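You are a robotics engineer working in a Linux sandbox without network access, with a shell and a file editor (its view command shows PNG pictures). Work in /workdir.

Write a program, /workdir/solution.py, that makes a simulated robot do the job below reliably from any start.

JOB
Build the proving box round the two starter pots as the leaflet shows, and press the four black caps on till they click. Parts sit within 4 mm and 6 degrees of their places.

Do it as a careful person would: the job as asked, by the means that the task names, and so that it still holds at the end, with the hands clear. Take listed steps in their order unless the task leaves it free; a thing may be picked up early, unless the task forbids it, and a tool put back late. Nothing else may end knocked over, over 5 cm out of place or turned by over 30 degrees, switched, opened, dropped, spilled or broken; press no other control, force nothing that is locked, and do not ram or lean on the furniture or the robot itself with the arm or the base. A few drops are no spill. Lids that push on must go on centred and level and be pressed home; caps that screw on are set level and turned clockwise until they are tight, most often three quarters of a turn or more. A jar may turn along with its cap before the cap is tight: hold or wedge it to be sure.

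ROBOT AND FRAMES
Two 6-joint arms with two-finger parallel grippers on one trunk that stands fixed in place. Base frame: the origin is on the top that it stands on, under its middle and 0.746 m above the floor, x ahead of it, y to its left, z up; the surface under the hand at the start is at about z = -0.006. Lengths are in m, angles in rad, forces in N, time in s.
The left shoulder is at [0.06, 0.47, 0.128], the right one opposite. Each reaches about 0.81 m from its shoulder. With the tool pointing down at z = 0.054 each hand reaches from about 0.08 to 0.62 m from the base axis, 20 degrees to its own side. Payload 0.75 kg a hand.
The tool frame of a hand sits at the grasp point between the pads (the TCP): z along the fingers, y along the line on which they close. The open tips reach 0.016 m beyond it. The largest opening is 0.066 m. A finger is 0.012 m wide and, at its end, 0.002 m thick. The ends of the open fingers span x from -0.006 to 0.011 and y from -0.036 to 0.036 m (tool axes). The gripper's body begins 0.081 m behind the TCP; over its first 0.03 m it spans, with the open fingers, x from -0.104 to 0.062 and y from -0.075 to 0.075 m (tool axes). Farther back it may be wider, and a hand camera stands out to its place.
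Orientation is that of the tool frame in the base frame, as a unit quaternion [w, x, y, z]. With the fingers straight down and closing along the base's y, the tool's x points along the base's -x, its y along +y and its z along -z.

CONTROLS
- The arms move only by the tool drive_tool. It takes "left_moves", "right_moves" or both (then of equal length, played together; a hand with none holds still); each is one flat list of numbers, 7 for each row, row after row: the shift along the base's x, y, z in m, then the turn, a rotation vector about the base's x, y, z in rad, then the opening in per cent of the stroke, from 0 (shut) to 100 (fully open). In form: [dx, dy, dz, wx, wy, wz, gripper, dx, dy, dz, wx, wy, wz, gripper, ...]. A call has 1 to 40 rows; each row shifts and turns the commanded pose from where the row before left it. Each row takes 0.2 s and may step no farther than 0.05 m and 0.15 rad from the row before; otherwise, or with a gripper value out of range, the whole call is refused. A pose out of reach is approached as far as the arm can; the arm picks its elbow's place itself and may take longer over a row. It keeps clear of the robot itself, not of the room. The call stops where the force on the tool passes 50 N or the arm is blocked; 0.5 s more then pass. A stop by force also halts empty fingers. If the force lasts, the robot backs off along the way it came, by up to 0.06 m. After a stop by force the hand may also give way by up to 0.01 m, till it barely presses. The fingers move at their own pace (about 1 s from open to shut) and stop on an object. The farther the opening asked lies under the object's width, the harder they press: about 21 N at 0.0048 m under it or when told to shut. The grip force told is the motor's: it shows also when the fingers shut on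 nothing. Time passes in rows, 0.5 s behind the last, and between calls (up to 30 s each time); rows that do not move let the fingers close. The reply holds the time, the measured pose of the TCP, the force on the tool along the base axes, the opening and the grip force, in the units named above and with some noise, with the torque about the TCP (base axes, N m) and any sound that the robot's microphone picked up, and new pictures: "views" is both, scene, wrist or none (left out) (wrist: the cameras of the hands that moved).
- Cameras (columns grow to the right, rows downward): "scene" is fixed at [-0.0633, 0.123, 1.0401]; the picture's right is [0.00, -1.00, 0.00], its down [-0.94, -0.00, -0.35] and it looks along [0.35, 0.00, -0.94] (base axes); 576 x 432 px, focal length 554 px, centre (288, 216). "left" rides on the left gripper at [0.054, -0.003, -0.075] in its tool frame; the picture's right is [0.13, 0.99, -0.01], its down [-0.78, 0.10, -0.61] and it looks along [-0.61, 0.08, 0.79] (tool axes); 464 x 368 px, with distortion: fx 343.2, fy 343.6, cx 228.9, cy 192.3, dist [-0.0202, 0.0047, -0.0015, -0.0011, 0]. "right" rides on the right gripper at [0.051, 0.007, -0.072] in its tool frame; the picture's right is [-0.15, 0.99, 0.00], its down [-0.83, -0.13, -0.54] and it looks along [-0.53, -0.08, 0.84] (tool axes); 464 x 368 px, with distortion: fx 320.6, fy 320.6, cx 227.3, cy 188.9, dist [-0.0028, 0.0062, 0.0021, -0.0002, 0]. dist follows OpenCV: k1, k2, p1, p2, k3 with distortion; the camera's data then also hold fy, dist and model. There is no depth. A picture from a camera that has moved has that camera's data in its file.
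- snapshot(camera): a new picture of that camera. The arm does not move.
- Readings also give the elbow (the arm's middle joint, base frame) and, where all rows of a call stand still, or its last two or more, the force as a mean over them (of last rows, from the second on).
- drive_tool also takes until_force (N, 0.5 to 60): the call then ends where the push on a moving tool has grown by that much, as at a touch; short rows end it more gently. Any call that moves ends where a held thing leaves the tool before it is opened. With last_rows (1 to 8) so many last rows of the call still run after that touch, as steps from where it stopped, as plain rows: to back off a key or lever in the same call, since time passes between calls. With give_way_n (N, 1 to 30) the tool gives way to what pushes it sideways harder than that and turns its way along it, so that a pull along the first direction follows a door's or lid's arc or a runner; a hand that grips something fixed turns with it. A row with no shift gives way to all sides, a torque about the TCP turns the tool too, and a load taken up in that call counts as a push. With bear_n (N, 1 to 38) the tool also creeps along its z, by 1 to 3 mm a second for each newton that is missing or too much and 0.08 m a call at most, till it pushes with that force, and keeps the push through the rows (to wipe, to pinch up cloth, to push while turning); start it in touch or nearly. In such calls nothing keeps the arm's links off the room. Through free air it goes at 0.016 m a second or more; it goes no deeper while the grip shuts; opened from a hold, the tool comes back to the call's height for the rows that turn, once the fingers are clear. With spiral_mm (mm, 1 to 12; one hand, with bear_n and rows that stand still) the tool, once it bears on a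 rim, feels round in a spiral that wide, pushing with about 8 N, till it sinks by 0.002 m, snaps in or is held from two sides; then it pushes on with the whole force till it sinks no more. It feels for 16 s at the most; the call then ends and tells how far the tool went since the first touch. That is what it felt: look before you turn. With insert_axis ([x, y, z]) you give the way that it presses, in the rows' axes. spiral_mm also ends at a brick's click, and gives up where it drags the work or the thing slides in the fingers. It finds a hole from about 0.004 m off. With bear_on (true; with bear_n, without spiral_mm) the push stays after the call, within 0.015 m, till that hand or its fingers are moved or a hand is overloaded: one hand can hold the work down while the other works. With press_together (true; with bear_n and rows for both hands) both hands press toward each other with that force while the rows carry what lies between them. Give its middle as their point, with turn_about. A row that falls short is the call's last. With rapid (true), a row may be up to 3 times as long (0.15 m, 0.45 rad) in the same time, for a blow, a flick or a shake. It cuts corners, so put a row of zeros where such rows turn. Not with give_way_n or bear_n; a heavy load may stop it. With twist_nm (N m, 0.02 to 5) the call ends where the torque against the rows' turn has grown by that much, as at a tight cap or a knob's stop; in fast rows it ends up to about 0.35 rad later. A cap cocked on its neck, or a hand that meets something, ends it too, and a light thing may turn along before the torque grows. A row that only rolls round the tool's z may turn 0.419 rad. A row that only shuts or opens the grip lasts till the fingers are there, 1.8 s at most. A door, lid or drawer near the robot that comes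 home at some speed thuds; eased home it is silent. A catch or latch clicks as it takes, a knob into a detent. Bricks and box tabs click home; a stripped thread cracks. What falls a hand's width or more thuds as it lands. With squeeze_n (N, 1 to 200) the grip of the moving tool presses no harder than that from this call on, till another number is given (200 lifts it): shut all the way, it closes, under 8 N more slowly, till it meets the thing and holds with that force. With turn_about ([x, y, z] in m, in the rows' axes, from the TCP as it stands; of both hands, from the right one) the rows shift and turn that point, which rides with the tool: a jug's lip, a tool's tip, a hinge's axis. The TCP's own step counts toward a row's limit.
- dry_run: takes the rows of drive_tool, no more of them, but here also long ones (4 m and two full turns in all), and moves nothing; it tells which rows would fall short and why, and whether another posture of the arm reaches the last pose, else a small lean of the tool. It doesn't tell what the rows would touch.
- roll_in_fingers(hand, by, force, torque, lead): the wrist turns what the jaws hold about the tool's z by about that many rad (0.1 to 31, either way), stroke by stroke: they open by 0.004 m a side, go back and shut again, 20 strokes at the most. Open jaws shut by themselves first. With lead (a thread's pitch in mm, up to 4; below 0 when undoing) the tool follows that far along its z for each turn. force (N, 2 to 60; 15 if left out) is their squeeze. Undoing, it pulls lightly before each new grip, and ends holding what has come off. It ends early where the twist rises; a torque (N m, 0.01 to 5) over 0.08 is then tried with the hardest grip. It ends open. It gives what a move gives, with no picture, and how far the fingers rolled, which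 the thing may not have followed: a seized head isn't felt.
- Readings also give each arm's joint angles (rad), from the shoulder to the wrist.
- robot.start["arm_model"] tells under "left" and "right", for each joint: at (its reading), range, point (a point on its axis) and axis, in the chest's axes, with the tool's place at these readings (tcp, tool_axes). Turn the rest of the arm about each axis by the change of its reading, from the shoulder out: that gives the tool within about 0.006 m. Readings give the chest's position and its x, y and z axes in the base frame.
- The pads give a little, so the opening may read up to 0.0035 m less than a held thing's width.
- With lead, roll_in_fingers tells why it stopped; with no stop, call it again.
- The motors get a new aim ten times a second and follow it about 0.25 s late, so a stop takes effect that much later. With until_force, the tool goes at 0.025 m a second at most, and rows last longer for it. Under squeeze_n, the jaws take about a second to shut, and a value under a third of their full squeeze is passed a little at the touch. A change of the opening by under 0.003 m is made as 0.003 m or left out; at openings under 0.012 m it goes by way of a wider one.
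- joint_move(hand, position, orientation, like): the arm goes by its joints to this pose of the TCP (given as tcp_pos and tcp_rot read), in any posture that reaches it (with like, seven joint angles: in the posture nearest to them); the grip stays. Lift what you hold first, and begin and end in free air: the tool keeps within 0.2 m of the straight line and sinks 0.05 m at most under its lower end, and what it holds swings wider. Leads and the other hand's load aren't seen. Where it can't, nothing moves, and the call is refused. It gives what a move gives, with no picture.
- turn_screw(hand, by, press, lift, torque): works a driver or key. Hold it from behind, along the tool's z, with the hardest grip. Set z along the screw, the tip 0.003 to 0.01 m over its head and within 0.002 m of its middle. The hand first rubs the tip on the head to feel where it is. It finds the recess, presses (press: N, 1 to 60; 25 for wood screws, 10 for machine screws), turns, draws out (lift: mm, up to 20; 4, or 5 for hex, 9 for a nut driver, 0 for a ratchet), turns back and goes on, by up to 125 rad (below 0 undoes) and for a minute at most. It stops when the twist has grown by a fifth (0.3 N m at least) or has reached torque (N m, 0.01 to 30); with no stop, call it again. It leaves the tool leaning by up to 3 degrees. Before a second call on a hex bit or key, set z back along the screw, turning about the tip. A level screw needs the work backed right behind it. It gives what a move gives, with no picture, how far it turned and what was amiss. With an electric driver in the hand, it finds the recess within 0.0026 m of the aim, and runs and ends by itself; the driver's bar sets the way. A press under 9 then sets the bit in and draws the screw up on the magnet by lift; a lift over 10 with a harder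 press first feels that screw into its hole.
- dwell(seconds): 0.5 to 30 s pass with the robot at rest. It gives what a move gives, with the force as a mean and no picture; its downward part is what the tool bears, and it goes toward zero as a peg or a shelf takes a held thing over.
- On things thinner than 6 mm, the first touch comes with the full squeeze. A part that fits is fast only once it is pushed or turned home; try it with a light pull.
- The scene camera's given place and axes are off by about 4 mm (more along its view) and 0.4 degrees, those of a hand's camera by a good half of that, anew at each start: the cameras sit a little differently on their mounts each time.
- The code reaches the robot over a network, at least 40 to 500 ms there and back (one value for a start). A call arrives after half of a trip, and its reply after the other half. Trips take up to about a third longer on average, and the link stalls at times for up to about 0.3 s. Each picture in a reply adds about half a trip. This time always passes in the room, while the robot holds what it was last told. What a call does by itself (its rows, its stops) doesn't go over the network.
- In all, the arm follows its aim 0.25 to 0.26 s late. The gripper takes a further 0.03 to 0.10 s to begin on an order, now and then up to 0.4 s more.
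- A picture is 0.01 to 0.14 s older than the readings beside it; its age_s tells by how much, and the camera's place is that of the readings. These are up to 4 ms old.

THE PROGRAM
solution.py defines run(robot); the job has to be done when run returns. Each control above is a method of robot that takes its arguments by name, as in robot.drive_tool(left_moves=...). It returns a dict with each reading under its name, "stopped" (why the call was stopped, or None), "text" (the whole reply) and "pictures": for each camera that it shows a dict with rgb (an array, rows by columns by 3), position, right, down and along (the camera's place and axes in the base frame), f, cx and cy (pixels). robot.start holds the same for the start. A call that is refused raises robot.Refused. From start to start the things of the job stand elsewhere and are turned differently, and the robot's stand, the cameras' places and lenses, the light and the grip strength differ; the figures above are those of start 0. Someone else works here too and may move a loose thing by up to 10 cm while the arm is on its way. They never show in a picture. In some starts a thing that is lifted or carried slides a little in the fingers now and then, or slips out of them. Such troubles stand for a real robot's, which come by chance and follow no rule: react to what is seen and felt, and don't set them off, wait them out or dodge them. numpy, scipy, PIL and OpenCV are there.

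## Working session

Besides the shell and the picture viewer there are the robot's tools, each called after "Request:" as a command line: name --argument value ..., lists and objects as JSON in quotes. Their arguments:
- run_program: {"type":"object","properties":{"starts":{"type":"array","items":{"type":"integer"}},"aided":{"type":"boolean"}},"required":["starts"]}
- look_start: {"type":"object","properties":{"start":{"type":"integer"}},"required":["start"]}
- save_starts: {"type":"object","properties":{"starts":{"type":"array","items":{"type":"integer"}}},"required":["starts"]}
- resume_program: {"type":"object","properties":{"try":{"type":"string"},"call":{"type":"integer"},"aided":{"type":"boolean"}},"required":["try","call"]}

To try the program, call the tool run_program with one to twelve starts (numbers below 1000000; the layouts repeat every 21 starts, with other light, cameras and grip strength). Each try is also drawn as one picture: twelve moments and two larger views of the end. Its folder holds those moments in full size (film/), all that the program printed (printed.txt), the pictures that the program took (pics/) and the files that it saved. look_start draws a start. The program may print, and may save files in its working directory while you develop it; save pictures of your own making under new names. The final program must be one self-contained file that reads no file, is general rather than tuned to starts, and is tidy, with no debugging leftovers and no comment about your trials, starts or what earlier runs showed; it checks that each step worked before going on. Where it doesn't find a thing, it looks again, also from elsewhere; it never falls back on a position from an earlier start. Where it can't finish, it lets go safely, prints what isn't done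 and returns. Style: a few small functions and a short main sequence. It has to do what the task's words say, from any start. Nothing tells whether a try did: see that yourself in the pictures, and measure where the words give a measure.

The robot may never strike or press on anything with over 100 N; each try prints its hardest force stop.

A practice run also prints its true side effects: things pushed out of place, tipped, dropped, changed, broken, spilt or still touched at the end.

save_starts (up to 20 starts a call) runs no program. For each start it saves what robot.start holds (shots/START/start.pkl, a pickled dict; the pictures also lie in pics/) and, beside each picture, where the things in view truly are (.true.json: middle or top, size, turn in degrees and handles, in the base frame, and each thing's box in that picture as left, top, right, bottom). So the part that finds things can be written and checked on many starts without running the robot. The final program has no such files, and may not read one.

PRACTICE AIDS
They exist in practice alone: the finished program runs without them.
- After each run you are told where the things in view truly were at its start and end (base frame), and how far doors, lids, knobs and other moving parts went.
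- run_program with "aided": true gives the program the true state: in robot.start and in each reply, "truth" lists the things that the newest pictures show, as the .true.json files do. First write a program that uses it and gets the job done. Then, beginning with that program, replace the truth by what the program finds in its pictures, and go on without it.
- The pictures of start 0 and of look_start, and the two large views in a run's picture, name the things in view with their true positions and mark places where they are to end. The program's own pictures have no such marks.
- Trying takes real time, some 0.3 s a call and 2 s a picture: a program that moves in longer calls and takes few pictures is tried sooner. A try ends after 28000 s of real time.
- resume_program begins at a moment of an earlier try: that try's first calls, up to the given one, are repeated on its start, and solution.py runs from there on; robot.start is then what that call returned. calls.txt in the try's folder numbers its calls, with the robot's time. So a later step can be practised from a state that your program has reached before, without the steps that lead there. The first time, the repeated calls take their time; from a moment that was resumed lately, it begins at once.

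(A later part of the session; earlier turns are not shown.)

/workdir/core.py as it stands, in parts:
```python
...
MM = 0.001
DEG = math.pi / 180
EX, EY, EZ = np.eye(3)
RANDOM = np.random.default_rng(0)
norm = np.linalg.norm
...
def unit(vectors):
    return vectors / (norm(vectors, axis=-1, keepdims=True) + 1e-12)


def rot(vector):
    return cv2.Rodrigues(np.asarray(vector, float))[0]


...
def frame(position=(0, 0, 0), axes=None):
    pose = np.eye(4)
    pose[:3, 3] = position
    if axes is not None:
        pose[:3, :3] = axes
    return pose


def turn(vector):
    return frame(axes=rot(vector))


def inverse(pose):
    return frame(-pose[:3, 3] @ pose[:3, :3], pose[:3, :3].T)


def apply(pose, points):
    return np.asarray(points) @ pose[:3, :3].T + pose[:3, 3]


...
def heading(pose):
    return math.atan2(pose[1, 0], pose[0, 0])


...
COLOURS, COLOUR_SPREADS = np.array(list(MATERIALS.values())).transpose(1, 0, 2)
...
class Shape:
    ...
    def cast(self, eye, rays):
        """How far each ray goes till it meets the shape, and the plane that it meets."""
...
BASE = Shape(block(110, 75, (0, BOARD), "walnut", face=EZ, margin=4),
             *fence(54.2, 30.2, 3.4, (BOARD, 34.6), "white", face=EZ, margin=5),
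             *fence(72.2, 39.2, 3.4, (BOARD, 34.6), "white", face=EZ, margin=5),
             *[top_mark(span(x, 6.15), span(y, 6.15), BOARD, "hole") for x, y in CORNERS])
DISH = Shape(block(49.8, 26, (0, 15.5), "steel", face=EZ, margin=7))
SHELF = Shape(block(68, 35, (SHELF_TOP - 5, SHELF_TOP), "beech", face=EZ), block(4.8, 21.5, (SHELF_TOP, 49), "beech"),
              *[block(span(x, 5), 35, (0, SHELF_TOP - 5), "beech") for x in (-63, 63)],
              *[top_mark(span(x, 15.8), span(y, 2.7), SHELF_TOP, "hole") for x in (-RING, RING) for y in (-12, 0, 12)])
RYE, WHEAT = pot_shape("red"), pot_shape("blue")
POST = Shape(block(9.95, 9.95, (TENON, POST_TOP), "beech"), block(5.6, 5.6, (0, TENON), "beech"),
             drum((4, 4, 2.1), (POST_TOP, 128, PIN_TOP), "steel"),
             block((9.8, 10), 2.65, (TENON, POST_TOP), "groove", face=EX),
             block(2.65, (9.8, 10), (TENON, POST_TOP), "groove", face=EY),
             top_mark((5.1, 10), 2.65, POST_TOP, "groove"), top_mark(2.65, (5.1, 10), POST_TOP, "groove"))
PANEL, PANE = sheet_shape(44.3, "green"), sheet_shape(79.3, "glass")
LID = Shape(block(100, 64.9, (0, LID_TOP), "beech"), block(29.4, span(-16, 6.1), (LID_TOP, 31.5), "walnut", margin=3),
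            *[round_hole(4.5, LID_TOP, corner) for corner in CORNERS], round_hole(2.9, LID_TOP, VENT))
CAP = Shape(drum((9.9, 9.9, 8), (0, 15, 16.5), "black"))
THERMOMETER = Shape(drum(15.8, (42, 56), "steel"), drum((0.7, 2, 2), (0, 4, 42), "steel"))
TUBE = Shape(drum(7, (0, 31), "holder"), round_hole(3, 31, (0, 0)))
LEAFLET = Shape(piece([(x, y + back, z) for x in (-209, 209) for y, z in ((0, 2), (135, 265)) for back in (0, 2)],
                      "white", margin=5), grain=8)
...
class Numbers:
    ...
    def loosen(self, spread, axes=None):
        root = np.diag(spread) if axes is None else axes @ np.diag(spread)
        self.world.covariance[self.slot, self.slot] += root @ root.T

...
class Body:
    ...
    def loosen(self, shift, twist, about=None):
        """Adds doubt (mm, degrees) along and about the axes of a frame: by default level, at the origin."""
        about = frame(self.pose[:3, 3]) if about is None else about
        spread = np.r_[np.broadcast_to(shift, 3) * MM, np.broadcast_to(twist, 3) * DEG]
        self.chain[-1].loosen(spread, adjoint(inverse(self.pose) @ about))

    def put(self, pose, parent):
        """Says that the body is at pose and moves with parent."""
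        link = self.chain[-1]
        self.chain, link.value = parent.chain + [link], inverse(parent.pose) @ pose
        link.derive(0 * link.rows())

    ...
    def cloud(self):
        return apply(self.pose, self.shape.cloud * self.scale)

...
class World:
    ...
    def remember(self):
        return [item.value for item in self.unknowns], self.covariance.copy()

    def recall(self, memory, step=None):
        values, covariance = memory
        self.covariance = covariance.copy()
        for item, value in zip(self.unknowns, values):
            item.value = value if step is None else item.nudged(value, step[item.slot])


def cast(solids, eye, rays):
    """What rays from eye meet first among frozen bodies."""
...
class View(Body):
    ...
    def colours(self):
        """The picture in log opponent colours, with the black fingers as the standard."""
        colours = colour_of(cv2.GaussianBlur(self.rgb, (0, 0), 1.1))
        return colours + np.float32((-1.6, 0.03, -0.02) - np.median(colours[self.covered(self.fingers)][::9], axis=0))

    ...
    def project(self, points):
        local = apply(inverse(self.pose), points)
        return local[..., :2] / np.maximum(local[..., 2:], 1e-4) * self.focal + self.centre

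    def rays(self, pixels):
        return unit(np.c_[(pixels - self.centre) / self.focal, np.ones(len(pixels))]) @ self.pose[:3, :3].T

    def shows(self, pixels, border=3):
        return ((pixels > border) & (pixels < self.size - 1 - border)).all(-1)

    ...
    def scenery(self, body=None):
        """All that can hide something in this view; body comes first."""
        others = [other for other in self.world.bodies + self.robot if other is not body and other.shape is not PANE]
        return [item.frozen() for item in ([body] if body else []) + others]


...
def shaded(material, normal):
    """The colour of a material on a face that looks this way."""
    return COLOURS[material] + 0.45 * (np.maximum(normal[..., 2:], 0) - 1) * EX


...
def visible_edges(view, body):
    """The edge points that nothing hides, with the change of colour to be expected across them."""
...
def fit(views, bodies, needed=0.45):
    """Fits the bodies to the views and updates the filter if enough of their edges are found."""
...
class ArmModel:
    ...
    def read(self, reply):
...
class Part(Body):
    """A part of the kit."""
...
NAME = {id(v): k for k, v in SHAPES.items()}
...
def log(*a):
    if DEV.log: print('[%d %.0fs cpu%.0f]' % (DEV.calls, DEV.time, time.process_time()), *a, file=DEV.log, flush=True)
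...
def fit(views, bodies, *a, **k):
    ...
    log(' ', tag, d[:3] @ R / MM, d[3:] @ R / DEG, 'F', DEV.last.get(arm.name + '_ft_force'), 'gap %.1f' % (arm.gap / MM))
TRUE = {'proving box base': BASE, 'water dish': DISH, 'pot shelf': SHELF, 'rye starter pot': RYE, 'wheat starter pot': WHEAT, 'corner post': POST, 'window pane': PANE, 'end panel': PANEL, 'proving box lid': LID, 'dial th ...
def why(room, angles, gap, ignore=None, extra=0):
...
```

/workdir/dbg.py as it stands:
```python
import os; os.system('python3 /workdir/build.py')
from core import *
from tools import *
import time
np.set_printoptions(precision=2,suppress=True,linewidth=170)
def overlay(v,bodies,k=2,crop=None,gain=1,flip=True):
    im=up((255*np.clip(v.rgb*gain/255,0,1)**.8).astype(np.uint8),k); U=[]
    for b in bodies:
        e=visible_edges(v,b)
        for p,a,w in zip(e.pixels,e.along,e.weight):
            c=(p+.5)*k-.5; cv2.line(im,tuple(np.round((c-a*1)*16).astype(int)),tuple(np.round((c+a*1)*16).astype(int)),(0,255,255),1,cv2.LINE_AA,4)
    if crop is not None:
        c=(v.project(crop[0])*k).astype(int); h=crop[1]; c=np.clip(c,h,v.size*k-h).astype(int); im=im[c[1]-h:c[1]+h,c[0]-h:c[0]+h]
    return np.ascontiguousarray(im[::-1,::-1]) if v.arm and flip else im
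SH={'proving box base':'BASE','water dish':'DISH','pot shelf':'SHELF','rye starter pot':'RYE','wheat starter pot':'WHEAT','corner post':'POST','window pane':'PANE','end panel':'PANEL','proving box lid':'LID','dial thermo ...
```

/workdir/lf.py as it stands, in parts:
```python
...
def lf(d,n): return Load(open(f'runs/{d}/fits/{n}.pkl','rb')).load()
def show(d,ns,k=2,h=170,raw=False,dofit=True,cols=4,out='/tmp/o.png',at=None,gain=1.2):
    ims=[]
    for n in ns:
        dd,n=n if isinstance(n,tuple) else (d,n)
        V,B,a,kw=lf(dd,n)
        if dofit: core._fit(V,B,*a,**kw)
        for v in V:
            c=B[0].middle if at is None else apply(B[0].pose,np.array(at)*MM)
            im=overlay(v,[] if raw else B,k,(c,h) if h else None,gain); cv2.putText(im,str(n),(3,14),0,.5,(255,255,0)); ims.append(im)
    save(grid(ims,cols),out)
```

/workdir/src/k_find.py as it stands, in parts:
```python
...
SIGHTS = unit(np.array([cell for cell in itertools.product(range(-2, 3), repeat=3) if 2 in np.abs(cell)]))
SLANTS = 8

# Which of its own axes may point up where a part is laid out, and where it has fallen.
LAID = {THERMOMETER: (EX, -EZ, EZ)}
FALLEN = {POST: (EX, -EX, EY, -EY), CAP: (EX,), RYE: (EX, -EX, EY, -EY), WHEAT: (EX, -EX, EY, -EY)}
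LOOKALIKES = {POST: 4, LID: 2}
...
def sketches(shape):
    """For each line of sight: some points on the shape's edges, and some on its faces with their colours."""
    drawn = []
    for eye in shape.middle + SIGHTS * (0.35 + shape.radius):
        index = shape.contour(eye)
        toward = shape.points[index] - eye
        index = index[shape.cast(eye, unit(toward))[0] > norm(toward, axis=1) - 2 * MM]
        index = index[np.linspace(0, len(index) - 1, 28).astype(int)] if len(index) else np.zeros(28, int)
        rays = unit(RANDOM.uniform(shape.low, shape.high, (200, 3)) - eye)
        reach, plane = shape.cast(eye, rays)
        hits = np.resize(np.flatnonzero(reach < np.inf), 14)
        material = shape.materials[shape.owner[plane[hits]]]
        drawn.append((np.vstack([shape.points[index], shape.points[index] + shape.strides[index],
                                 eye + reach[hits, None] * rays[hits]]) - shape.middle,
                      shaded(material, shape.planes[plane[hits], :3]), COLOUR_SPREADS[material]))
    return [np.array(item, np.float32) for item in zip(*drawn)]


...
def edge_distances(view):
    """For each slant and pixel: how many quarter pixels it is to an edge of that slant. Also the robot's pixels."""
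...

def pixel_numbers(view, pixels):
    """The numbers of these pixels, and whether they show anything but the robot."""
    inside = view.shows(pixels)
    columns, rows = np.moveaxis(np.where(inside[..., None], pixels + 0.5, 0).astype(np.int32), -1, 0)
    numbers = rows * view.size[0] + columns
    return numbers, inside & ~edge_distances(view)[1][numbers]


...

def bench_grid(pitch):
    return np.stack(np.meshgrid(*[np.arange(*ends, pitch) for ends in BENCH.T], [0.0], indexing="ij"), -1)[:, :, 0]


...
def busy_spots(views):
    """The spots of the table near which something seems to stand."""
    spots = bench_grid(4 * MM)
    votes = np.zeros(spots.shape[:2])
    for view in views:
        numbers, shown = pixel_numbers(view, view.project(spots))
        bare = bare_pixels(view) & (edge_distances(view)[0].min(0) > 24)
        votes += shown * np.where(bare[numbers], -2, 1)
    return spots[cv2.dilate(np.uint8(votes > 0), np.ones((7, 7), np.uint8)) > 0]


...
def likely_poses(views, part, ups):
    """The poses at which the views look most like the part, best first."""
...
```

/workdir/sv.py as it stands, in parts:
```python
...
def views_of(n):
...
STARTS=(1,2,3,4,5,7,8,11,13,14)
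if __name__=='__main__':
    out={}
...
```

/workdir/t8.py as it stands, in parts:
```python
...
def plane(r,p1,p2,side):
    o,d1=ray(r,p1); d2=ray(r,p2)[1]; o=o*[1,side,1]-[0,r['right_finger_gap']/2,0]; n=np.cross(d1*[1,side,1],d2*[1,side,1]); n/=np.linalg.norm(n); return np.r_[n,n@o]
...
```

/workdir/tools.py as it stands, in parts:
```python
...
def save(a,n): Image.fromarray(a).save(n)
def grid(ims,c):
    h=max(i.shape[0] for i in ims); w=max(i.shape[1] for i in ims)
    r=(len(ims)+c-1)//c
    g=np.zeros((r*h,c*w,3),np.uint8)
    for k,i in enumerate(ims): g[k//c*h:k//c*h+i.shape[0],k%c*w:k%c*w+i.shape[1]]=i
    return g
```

```bash
cd /workdir && python3 - <<'EOF'
p='/workdir/src/k_find.py'; s=open(p).read()
s=s.replace('''        drawn.append((np.vstack([shape.points[index], shape.points[index] + shape.strides[index],
                                 eye + reach[hits, None] * rays[hits]]) - shape.middle,
                      shaded(material, shape.planes[plane[hits], :3]), COLOUR_SPREADS[material]))
    return [np.array(item, np.float32) for item in zip(*drawn)]
''','''        points = np.vstack([shape.points[index], shape.points[index] + shape.strides[index], eye + reach[hits, None] * rays[hits]])
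        drawn.append((points - shape.middle, shaded(material, shape.planes[plane[hits], :3]), COLOUR_SPREADS[material]))
    return [np.array(item, np.float32) for item in zip(*drawn)]
''')
i=s.index('def pixel_numbers'); j=s.index('def bench_grid')
s=s[:i]+'''def pixel_numbers(view, columns, rows):
    """The numbers of these pixels, and whether they show anything but the robot."""
    width, height = view.size.tolist()
    inside = (columns > 3) & (columns < width - 4) & (rows > 3) & (rows < height - 4)
    numbers = ((rows + 0.5).astype(np.int32) * width + (columns + 0.5).astype(np.int32)) * inside
    return numbers, inside & ~edge_distances(view)[1].take(numbers)


def likeness(colours, expected, spreads):
    return np.exp(((colours - expected) / spreads) ** 2 @ np.full(3, -0.15, np.float32))


def rough_scores(views, part, middles, axes, blur):
    """For many poses of a part: how well the views show its edges and colours there."""
    sums, (points, colours, spreads) = np.zeros((4, len(middles))), sketches(part.shape)
    for view in views:
        pose, (fx, fy), (cx, cy) = view.pose, view.focal.tolist(), view.centre.tolist()
        local = np.float32((middles - pose[:3, 3]) @ pose[:3, :3])
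        near = np.flatnonzero((local[:, 2] > 0.05) & view.shows(view.project(middles), -300 * part.shape.radius))
        turned = np.float32(part.scale * pose[:3, :3].T @ axes[near])
        sight = ((local[near, None] @ turned)[:, 0] @ SIGHTS.T).argmin(1)
        x, y, z = (turned @ points[sight].swapaxes(1, 2) + local[near, :, None]).swapaxes(0, 1)
        x, y = x / np.maximum(z, 0.01) * fx + cx, y / np.maximum(z, 0.01) * fy + cy
        (x0, x1, x2), (y0, y1, y2) = np.split(x, (28, 56), axis=1), np.split(y, (28, 56), axis=1)
        slants = np.rint(np.arctan2(y1 - y0, x1 - x0) * (SLANTS / np.pi)).astype(np.int32) % SLANTS
        (edges, edge_shown), (faces, face_shown) = pixel_numbers(view, x0, y0), pixel_numbers(view, x2, y2)
        closeness = np.maximum(1 - edge_distances(view)[0][slants, edges] / (4 + 4 * float(blur) * fx / local[near, 2:]), 0)
        alike = likeness(view.colours.reshape(-1, 3).take(faces, 0), colours[sight], spreads[sight])
        terms = (closeness * edge_shown, edge_shown, alike * face_shown, face_shown)
        sums[:, near] += np.array([term.mean(1) for term in terms]) * (0.4 / norm(local[near], axis=1)) ** 2
    return sums[0] / (sums[1] + 0.3) * np.sqrt(sums[2] / (sums[3] + 0.3))


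'''+s[j:]
s=s.replace("pixel_numbers(view, view.project(spots))","pixel_numbers(view, *np.moveaxis(view.project(spots), -1, 0))")
s+='''

def colour_match(views, part):
    """How well the pixels on the part have the colours of its materials."""
    matches = [np.zeros(3)]
    for view in views:
        points = RANDOM.permutation(part.cloud())[:300]
        numbers, shown = pixel_numbers(view, *view.project(points + 1.5 * MM * unit(part.middle - points)).T)
        pixels = np.c_[np.divmod(numbers[shown], view.size[0])][:, ::-1]
        hit = cast(view.scenery(part), view.pose[:3, 3], view.rays(pixels))
        alike = likeness(view.colours.reshape(-1, 3)[numbers[shown]], shaded(hit.material, hit.normal), COLOUR_SPREADS[hit.material])
        matches.append(alike[hit.solid == 0])
    return np.concatenate(matches).mean()


def clearest(views, part, count=5):
    """The views that show most of the part."""
    amounts = np.array([visible_edges(view, part).weight.sum() for view in views])
    return [views[k] for k in np.argsort(-amounts)[:count] if amounts[k] > 2]


def levelled(pose, shape):
    """The pose turned about the part's middle till one of its axes is upright."""
    up = pose[:3, abs(pose[2, :3]).argmax()]
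    middle = frame(apply(pose, shape.middle))
    return middle @ turn(np.cross(up, EZ) * np.sign(up[2])) @ inverse(middle) @ pose


def try_pose(views, part, pose, tilt):
    """Fits the part from about this pose, and tells how well it matches the views then."""
    part.put(pose, part.world.table)
    part.loosen(2 + part.shape.radius / 0.06, (tilt, tilt, 3 + 0.2 / part.shape.radius), frame(part.middle))
    return fit(views, [part], 0).support * math.sqrt(colour_match(views, part))


def confirm(views, part, pose):
    """Takes the best of the ways in which the part can stand at about this pose, if that is good enough."""
    world, count = part.world, LOOKALIKES.get(part.shape, 1)
    part.put(pose, world.table)
    views, memory, trials = clearest(views, part), world.remember(), []
    ways = [(levelled(pose, part.shape) @ turn(EZ * 2 * np.pi * k / count), 1) for k in range(count)] + [(pose, 4)]
    for guess, tilt in ways if views else ():
        trials.append((try_pose(views, part, guess, tilt) - 0.01 * tilt, world.remember()))
        world.recall(memory)
    score, best = max(trials, key=lambda trial: trial[0], default=(0, None))
    log('  confirm', NAME[id(part.shape)], pose[:3, 3] / MM, ' '.join('%.2f' % t[0] for t in trials))
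    world.recall(best if score > NEEDED else memory)
    return score > NEEDED


def overlaps(part, pose):
    """Whether another thing is known to be where the part would be."""
    middle = apply(pose, part.shape.middle * part.scale)
    return any((abs(apply(inverse(body.pose), middle) / body.scale - body.shape.middle)
                < (body.shape.high - body.shape.low) / 2 + (15 if body.shape is part.shape else 1) * MM).all()
               for body in part.world.bodies)


def find(views, shape, count, fallen=False):
    """Looks for so many more things of this shape, and adds those that it finds to the world."""
    world = views[0].world
    part = Part(world, shape)
    ups = LAID.get(shape, (EZ,)) + (FALLEN.get(shape, ()) if fallen else ())
    for score, pose in likely_poses(views, part, ups)[:count + 4]:
        if count > 0 and score > 0.2 and not overlaps(part, pose) and confirm(views, part, pose):
            world.bodies.append(part)
            count -= 1
            part = Part(world, shape) if count else None
'''
s=s.replace("SLANTS = 8\n","SLANTS, NEEDED = 8, 0.35\n")
open(p,'w').write(s)
EOF
cat > t20.py <<'EOF'
from sv import *
K=((LEAFLET,1),(LID,1),(SHELF,1),(RYE,1),(WHEAT,1),(DISH,1),(PANEL,2),(POST,4),(PANE,2),(CAP,4),(THERMOMETER,1),(TUBE,1))
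def lg(*a):
    if a[0]=='  confirm': out.append(a[3].replace('0.',''))
core.log=lg
for n in map(int,sys.argv[1:]):
    w,V,T=views_of(n); s=T[0]['size'][0]/.22
    b=Part(w,BASE); b.put(frame(T[0]['centre']*np.array([1,1,0])-.005*EZ,rot(EZ*T[0]['yaw']*DEG)),w.table); b.loosen((5,5,0),(0,0,2)); w.bodies.append(b)
    for v in sorted(V,key=lambda v:v.tag!='cal'): fit([v],[b],.6)
    out=[]; t0=time.time()
    for sh,k in K:
        out.append('| '+NAME[id(sh)][:5]); find(V,sh,k+(sh in(CAP,THERMOMETER,DISH,PANE,TUBE)))
        F=[x for x in w.bodies if x.shape is sh]
        if len(F)!=k: out.append('COUNT%d'%len(F))
        for x in F[k:]: w.bodies.remove(x)
        for t in T:
            if TRUE.get(t['name']) is sh and F:
                p=min(F,key=lambda p:norm(p.middle-t['centre'])); e=norm(apply(inverse(b.pose),p.middle)-b.shape.middle*s-(np.array(t['centre'])-T[0]['centre'])@rot(EZ*T[0]['yaw']*DEG))/MM
                m={POST:360,LID:360}.get(sh,180); y=(heading(p.pose)/DEG-t['yaw']+m/2)%m-m/2
                if e>4 or abs(y)>3 and len(p.alike)<3: out.append('ERR%.0fmm,%.0fdeg'%(e,y))
    print(n,'%.0fs'%(time.time()-t0),'s %.3f/%.3f'%(w.scale,s),', '.join(out).replace(', |',' |'))
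EOF
(python3 t20.py 1 2 3 4 5 > /tmp/a.txt 2>&1 &  python3 t20.py 7 8 11 13 14 > /tmp/b.txt 2>&1; wait; cat /tmp/a.txt /tmp/b.txt | tail -30)
```

```text
1 13s s 1.018/1.023 | LEAFL, 66 65 | LID, 72 52 69 | SHELF, 55 52 | RYE, 31 28, 67 64 | WHEAT, 66 63 | DISH, 68 65 | PANEL, 61 58, 60 57 | POST, 71 64 46 52 67, 50 57 37 33 47, 58 71 57 46 55, 56 66 54 47 54 | PANE, 36 34, 30 27, 14 11, COUNT1, ERR64mm,-0deg | CAP, 78 75, 80 77, 73 70, 49 45, 37 35, COUNT5 | THERM, 61 58 | TUBE, 51 51, 28 24, 26 25, 30 28, 29 28
2 12s s 1.069/1.073 | LEAFL, 65 63 | LID, 70 52 67 | SHELF, 71 68 | RYE, 68 65 | WHEAT, 68 65 | DISH, 49 49, ERR6mm,1deg | PANEL, 63 60, 64 51 | POST, 61 53 38 44 58, 51 56 36 34 48, 64 52 46 57 60, 49 60 44 37 46 | PANE, 41 38, 18 16, 17 13, COUNT1, ERR66mm,0deg | CAP, 70 67, 78 74, 72 69, 60 57, 34 31, 32 29, 19 16, 33 30, 19 16 | THERM, 64 61 | TUBE, 53 50, 24 22, 24 27
3 13s s 0.932/0.936 | LEAFL, 63 55 | LID, 62 45 60 | SHELF, 55 52 | RYE, 66 63 | WHEAT, 65 62 | DISH, 72 69 | PANEL, 65 62, 60 56 | POST, 57 52 39 43 54, 47 56 44 36 45, 57 46 40 48 54, 60 49 40 49 57 | PANE, 34 32, 24 21, 28 25, 33 29, 18 16, COUNT0 | CAP, 77 74, 77 74, 45 42, 44 40, 37 33, COUNT5 | THERM, 50 47 | TUBE, 48 45, 26 27, 27 26, 24 30, 25 22
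4 13s s 1.037/1.032 | LEAFL, 61 60 | LID, 65 40 62 | SHELF, 66 64 | RYE, 66 62 | WHEAT, 60 58 | DISH, 72 70, -01 41, COUNT2 | PANEL, 62 59, 62 58 | POST, 56 65 50 44 54, 67 62 42 47 64, 69 52 47 61 66, 51 65 52 40 47 | PANE, 49 47, 40 37, 20 18, 18 17 | CAP, 76 73, 80 77, 80 77, 48 44, 34 32, 36 33, COUNT5 | THERM, 60 57, 32 29 | TUBE, 52 50, 25 23, 26 24, 21 19
5 13s s 0.990/0.995 | LEAFL, 67 63 | LID, 68 48 65 | SHELF, 73 70 | RYE, 31 28, COUNT0 | WHEAT, 64 62 | DISH, 71 69 | PANEL, 57 54, 57 55 | POST, 59 57 39 42 56, 49 56 41 35 46, 58 51 45 53 55, 59 49 40 48 57 | PANE, 34 31, 27 24, 35 32, 20 17, 21 15, 18 15, 16 14, COUNT0 | CAP, 76 73, 78 75, 43 39, 35 32, 32 30, 21 19, 36 33, 28 24, 30 27 | THERM, 67 64, 44 28, COUNT2 | TUBE, 42 40, 22 23, 22 20, 29 28
7 13s s 0.978/0.986 | LEAFL, 66 67 | LID, 72 58 68 | SHELF, 66 64 | RYE, COUNT0 | WHEAT, 55 52 | DISH, 54 60 | PANEL, 57 54, 56 52, ERR5mm,-1deg | POST, 52 39 33 43 48, 39 34 34 40 36, 54 34 30 45 49, 57 44 39 49 54, ERR2mm,-91deg | PANE, 32 29, 32 29, 14 12, 22 19, COUNT0 | CAP, 61 59, 69 65, 71 68, 38 34, 32 29, 20 18, 20 17, 20 17, 25 23 | THERM, 60 57, 54 52, COUNT2 | TUBE, 41 39, 25 20, 26 26, 21 20
8 12s s 0.932/0.936 | LEAFL, 67 63 | LID, 72 53 69 | SHELF, 76 73 | RYE, COUNT0 | WHEAT, 64 60 | DISH, 28 25, COUNT0 | PANEL, 55 53, 58 55 | POST, 60 45 38 50 57, 59 42 45 61 57, 38 34 37 45 35, 54 33 30 47 51, ERR2mm,-90deg | PANE, 40 37, 31 27, 09 06, COUNT1, ERR55mm,-1deg | CAP, 78 75, 69 66, 71 69, 55 53, 31 29, 36 33, COUNT5 | THERM, 50 48 | TUBE, 54 51, 26 24, 28 25, 25 23, 27 24, 26 26
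11 12s s 0.961/0.964 | LEAFL, 71 68 | LID, 69 48 67 | SHELF, 69 67 | RYE, 68 65 | WHEAT, 67 65 | DISH, 69 66, ERR4mm,1deg | PANEL, 58 55, 58 56 | POST, 56 56 43 43 52, 58 52 45 51 55, 50 36 40 57 46, 63 52 45 55 59, ERR2mm,-89deg | PANE, 41 38, 37 32 | CAP, 80 77, 75 72, 78 74, 42 38, 33 31, 26 22, 24 21, 25 27 | THERM, COUNT0 | TUBE, 48 45, 27 27, 28 25, 32 30, 27 31
13 12s s 0.998/0.995 | LEAFL, 63 61 | LID, 74 57 71 | SHELF, 72 69 | RYE, 25 22, COUNT0 | WHEAT, 61 58 | DISH, 73 71 | PANEL, 66 63, 60 57 | POST, 63 44 47 67 60, 69 53 43 55 66, 62 43 37 52 59, 69 55 50 63 65 | PANE, 36 32, 07 06, 21 24, 19 16, 16 13, COUNT1, ERR60mm,-1deg | CAP, 77 74, 69 66, 76 73, 58 56, -01 -04, -01 -04, , 17 14, 23 20 | THERM, 71 68 | TUBE, 57 54, 29 25, 22 20, 17 13, 26 23
14 13s s 1.014/1.018 | LEAFL, 65 61 | LID, 69 52 66 | SHELF, 69 67 | RYE, 67 64 | WHEAT, 68 65 | DISH, 69 66 | PANEL, 60 57, 63 60 | POST, 41 37 44 49 39, 55 51 36 40 53, 46 38 48 56 43, 45 52 37 33 42 | PANE, 44 41, 38 35, 20 17 | CAP, 69 65, 79 76, 47 44, 67 65, 26 24, 25 20, 29 26 | THERM, 58 54 | TUBE, 45 43, 26 25, 26 23, 22 21, 25 26, 22 26
```

```bash
cd /workdir
cat > t21.py <<'EOF'
from sv import *
def prep(n):
    w,V,T=views_of(n)
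    b=Part(w,BASE); b.put(frame(T[0]['centre']*np.array([1,1,0])-.005*EZ,rot(EZ*T[0]['yaw']*DEG)),w.table); b.loosen((5,5,0),(0,0,2)); w.bodies.append(b)
    for v in sorted(V,key=lambda v:v.tag!='cal'): fit([v],[b],.6)
    return w,V,T
def crops(V,c,m=2,k=4,h=80,B=[]):
    S=[v for v in V if pixel_numbers(v,*v.project(np.array([c])).T)[1][0]]; S.sort(key=lambda v:norm(v.pose[:3,3]-c))
    return [overlay(v,B,k,(np.array(c),h),1.5) for v in S[:m]]+[np.zeros((2*h,2*h,3),np.uint8)]*(m-len(S[:m])),len(S)
if __name__=='__main__':
  ims=[]
  for n in (3,5,7,11):
    w,V,T=prep(n); C=likely_poses(V,Part(w,CAP),(EZ,))
    for s,P in C[2:4]: ims+=crops(V,P[:3,3]+.008*EZ)[0]
    for nm,k in (('dial thermometer',3),('rye starter pot',2)):
        i,c=crops(V,[t['centre'] for t in T if t['name']==nm][0],2,k); ims+=i; print(n,nm,c)
  save(grid(ims,8),'/tmp/o.png')
EOF
python3 t21.py
```

```text
3 dial thermometer 3
3 rye starter pot 5
5 dial thermometer 6
5 rye starter pot 4
7 dial thermometer 7
7 rye starter pot 1
11 dial thermometer 3
11 rye starter pot 5
```

View /tmp/o.png

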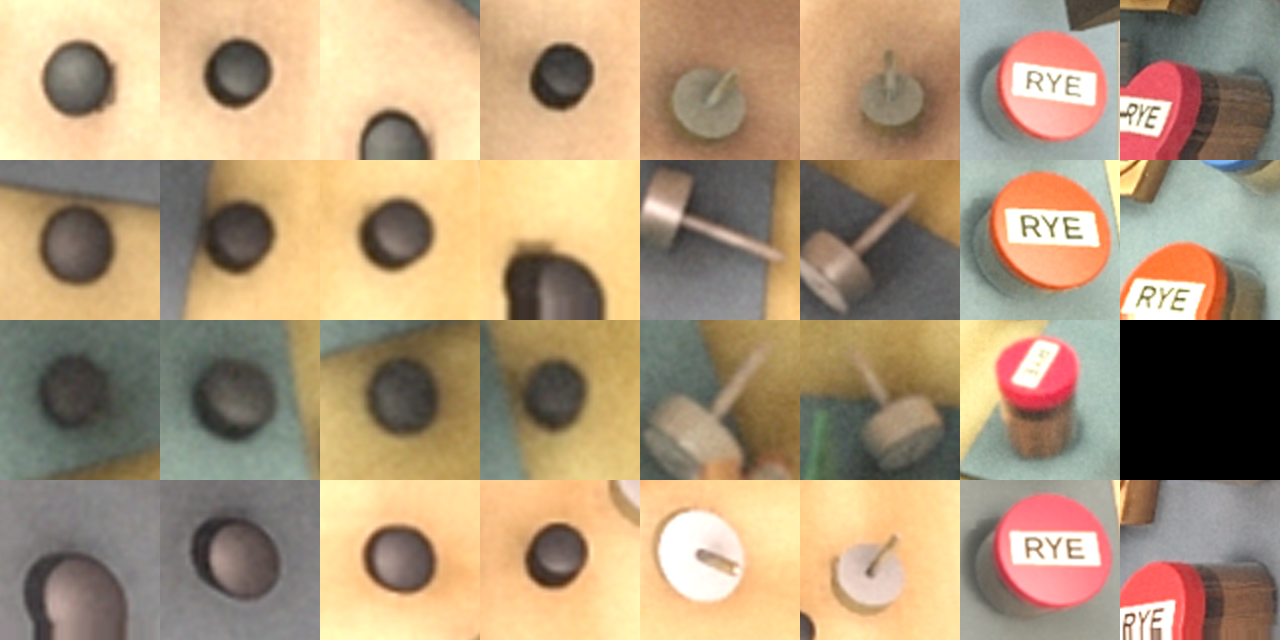

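```bash
cd /workdir && ls && wc -l src/*.py && cat build.py
```

```text
build.py
colours.pkl
core.py
dbg.py
fake.py
lf.py
pics
pnp18.pkl
pnp19.pkl
runs
shots
sl.sh
solution.py
src
start0
sv.py
t1.py
t10.py
t11.py
t12.py
t13.py
t14.py
t15.py
t16.py
t17.py
t18.py
t19.py
t2.py
t20.py
t21.py
t3.py
t4.py
t5.py
t6.py
t7.py
t8.py
t9.py
tools.py
  157 src/a_math.py
  194 src/b_shapes.py
  170 src/c_world.py
  254 src/d_vision.py
  186 src/e_arm.py
  148 src/f_plan.py
   96 src/h_parts.py
   62 src/i_moves.py
  139 src/j_handle.py
  229 src/k_find.py
   48 src/kin.py
   59 src/z_dev.py
   32 src/z_run1.py
   21 src/z_run2.py
 1795 total
import glob,sys,re
src=''.join(open(f).read() for f in sorted(glob.glob('/workdir/src/[a-y]_*.py')))
open('/workdir/core.py','w').write(src+open('/workdir/src/z_dev.py').read())
if len(sys.argv)>1:
    extra='' if sys.argv[1]=='final' else open('/workdir/src/z_dev.py').read()+open('/workdir/src/z_%s.py'%sys.argv[1]).read()
    open('/workdir/solution.py','w').write(src+extra)
```

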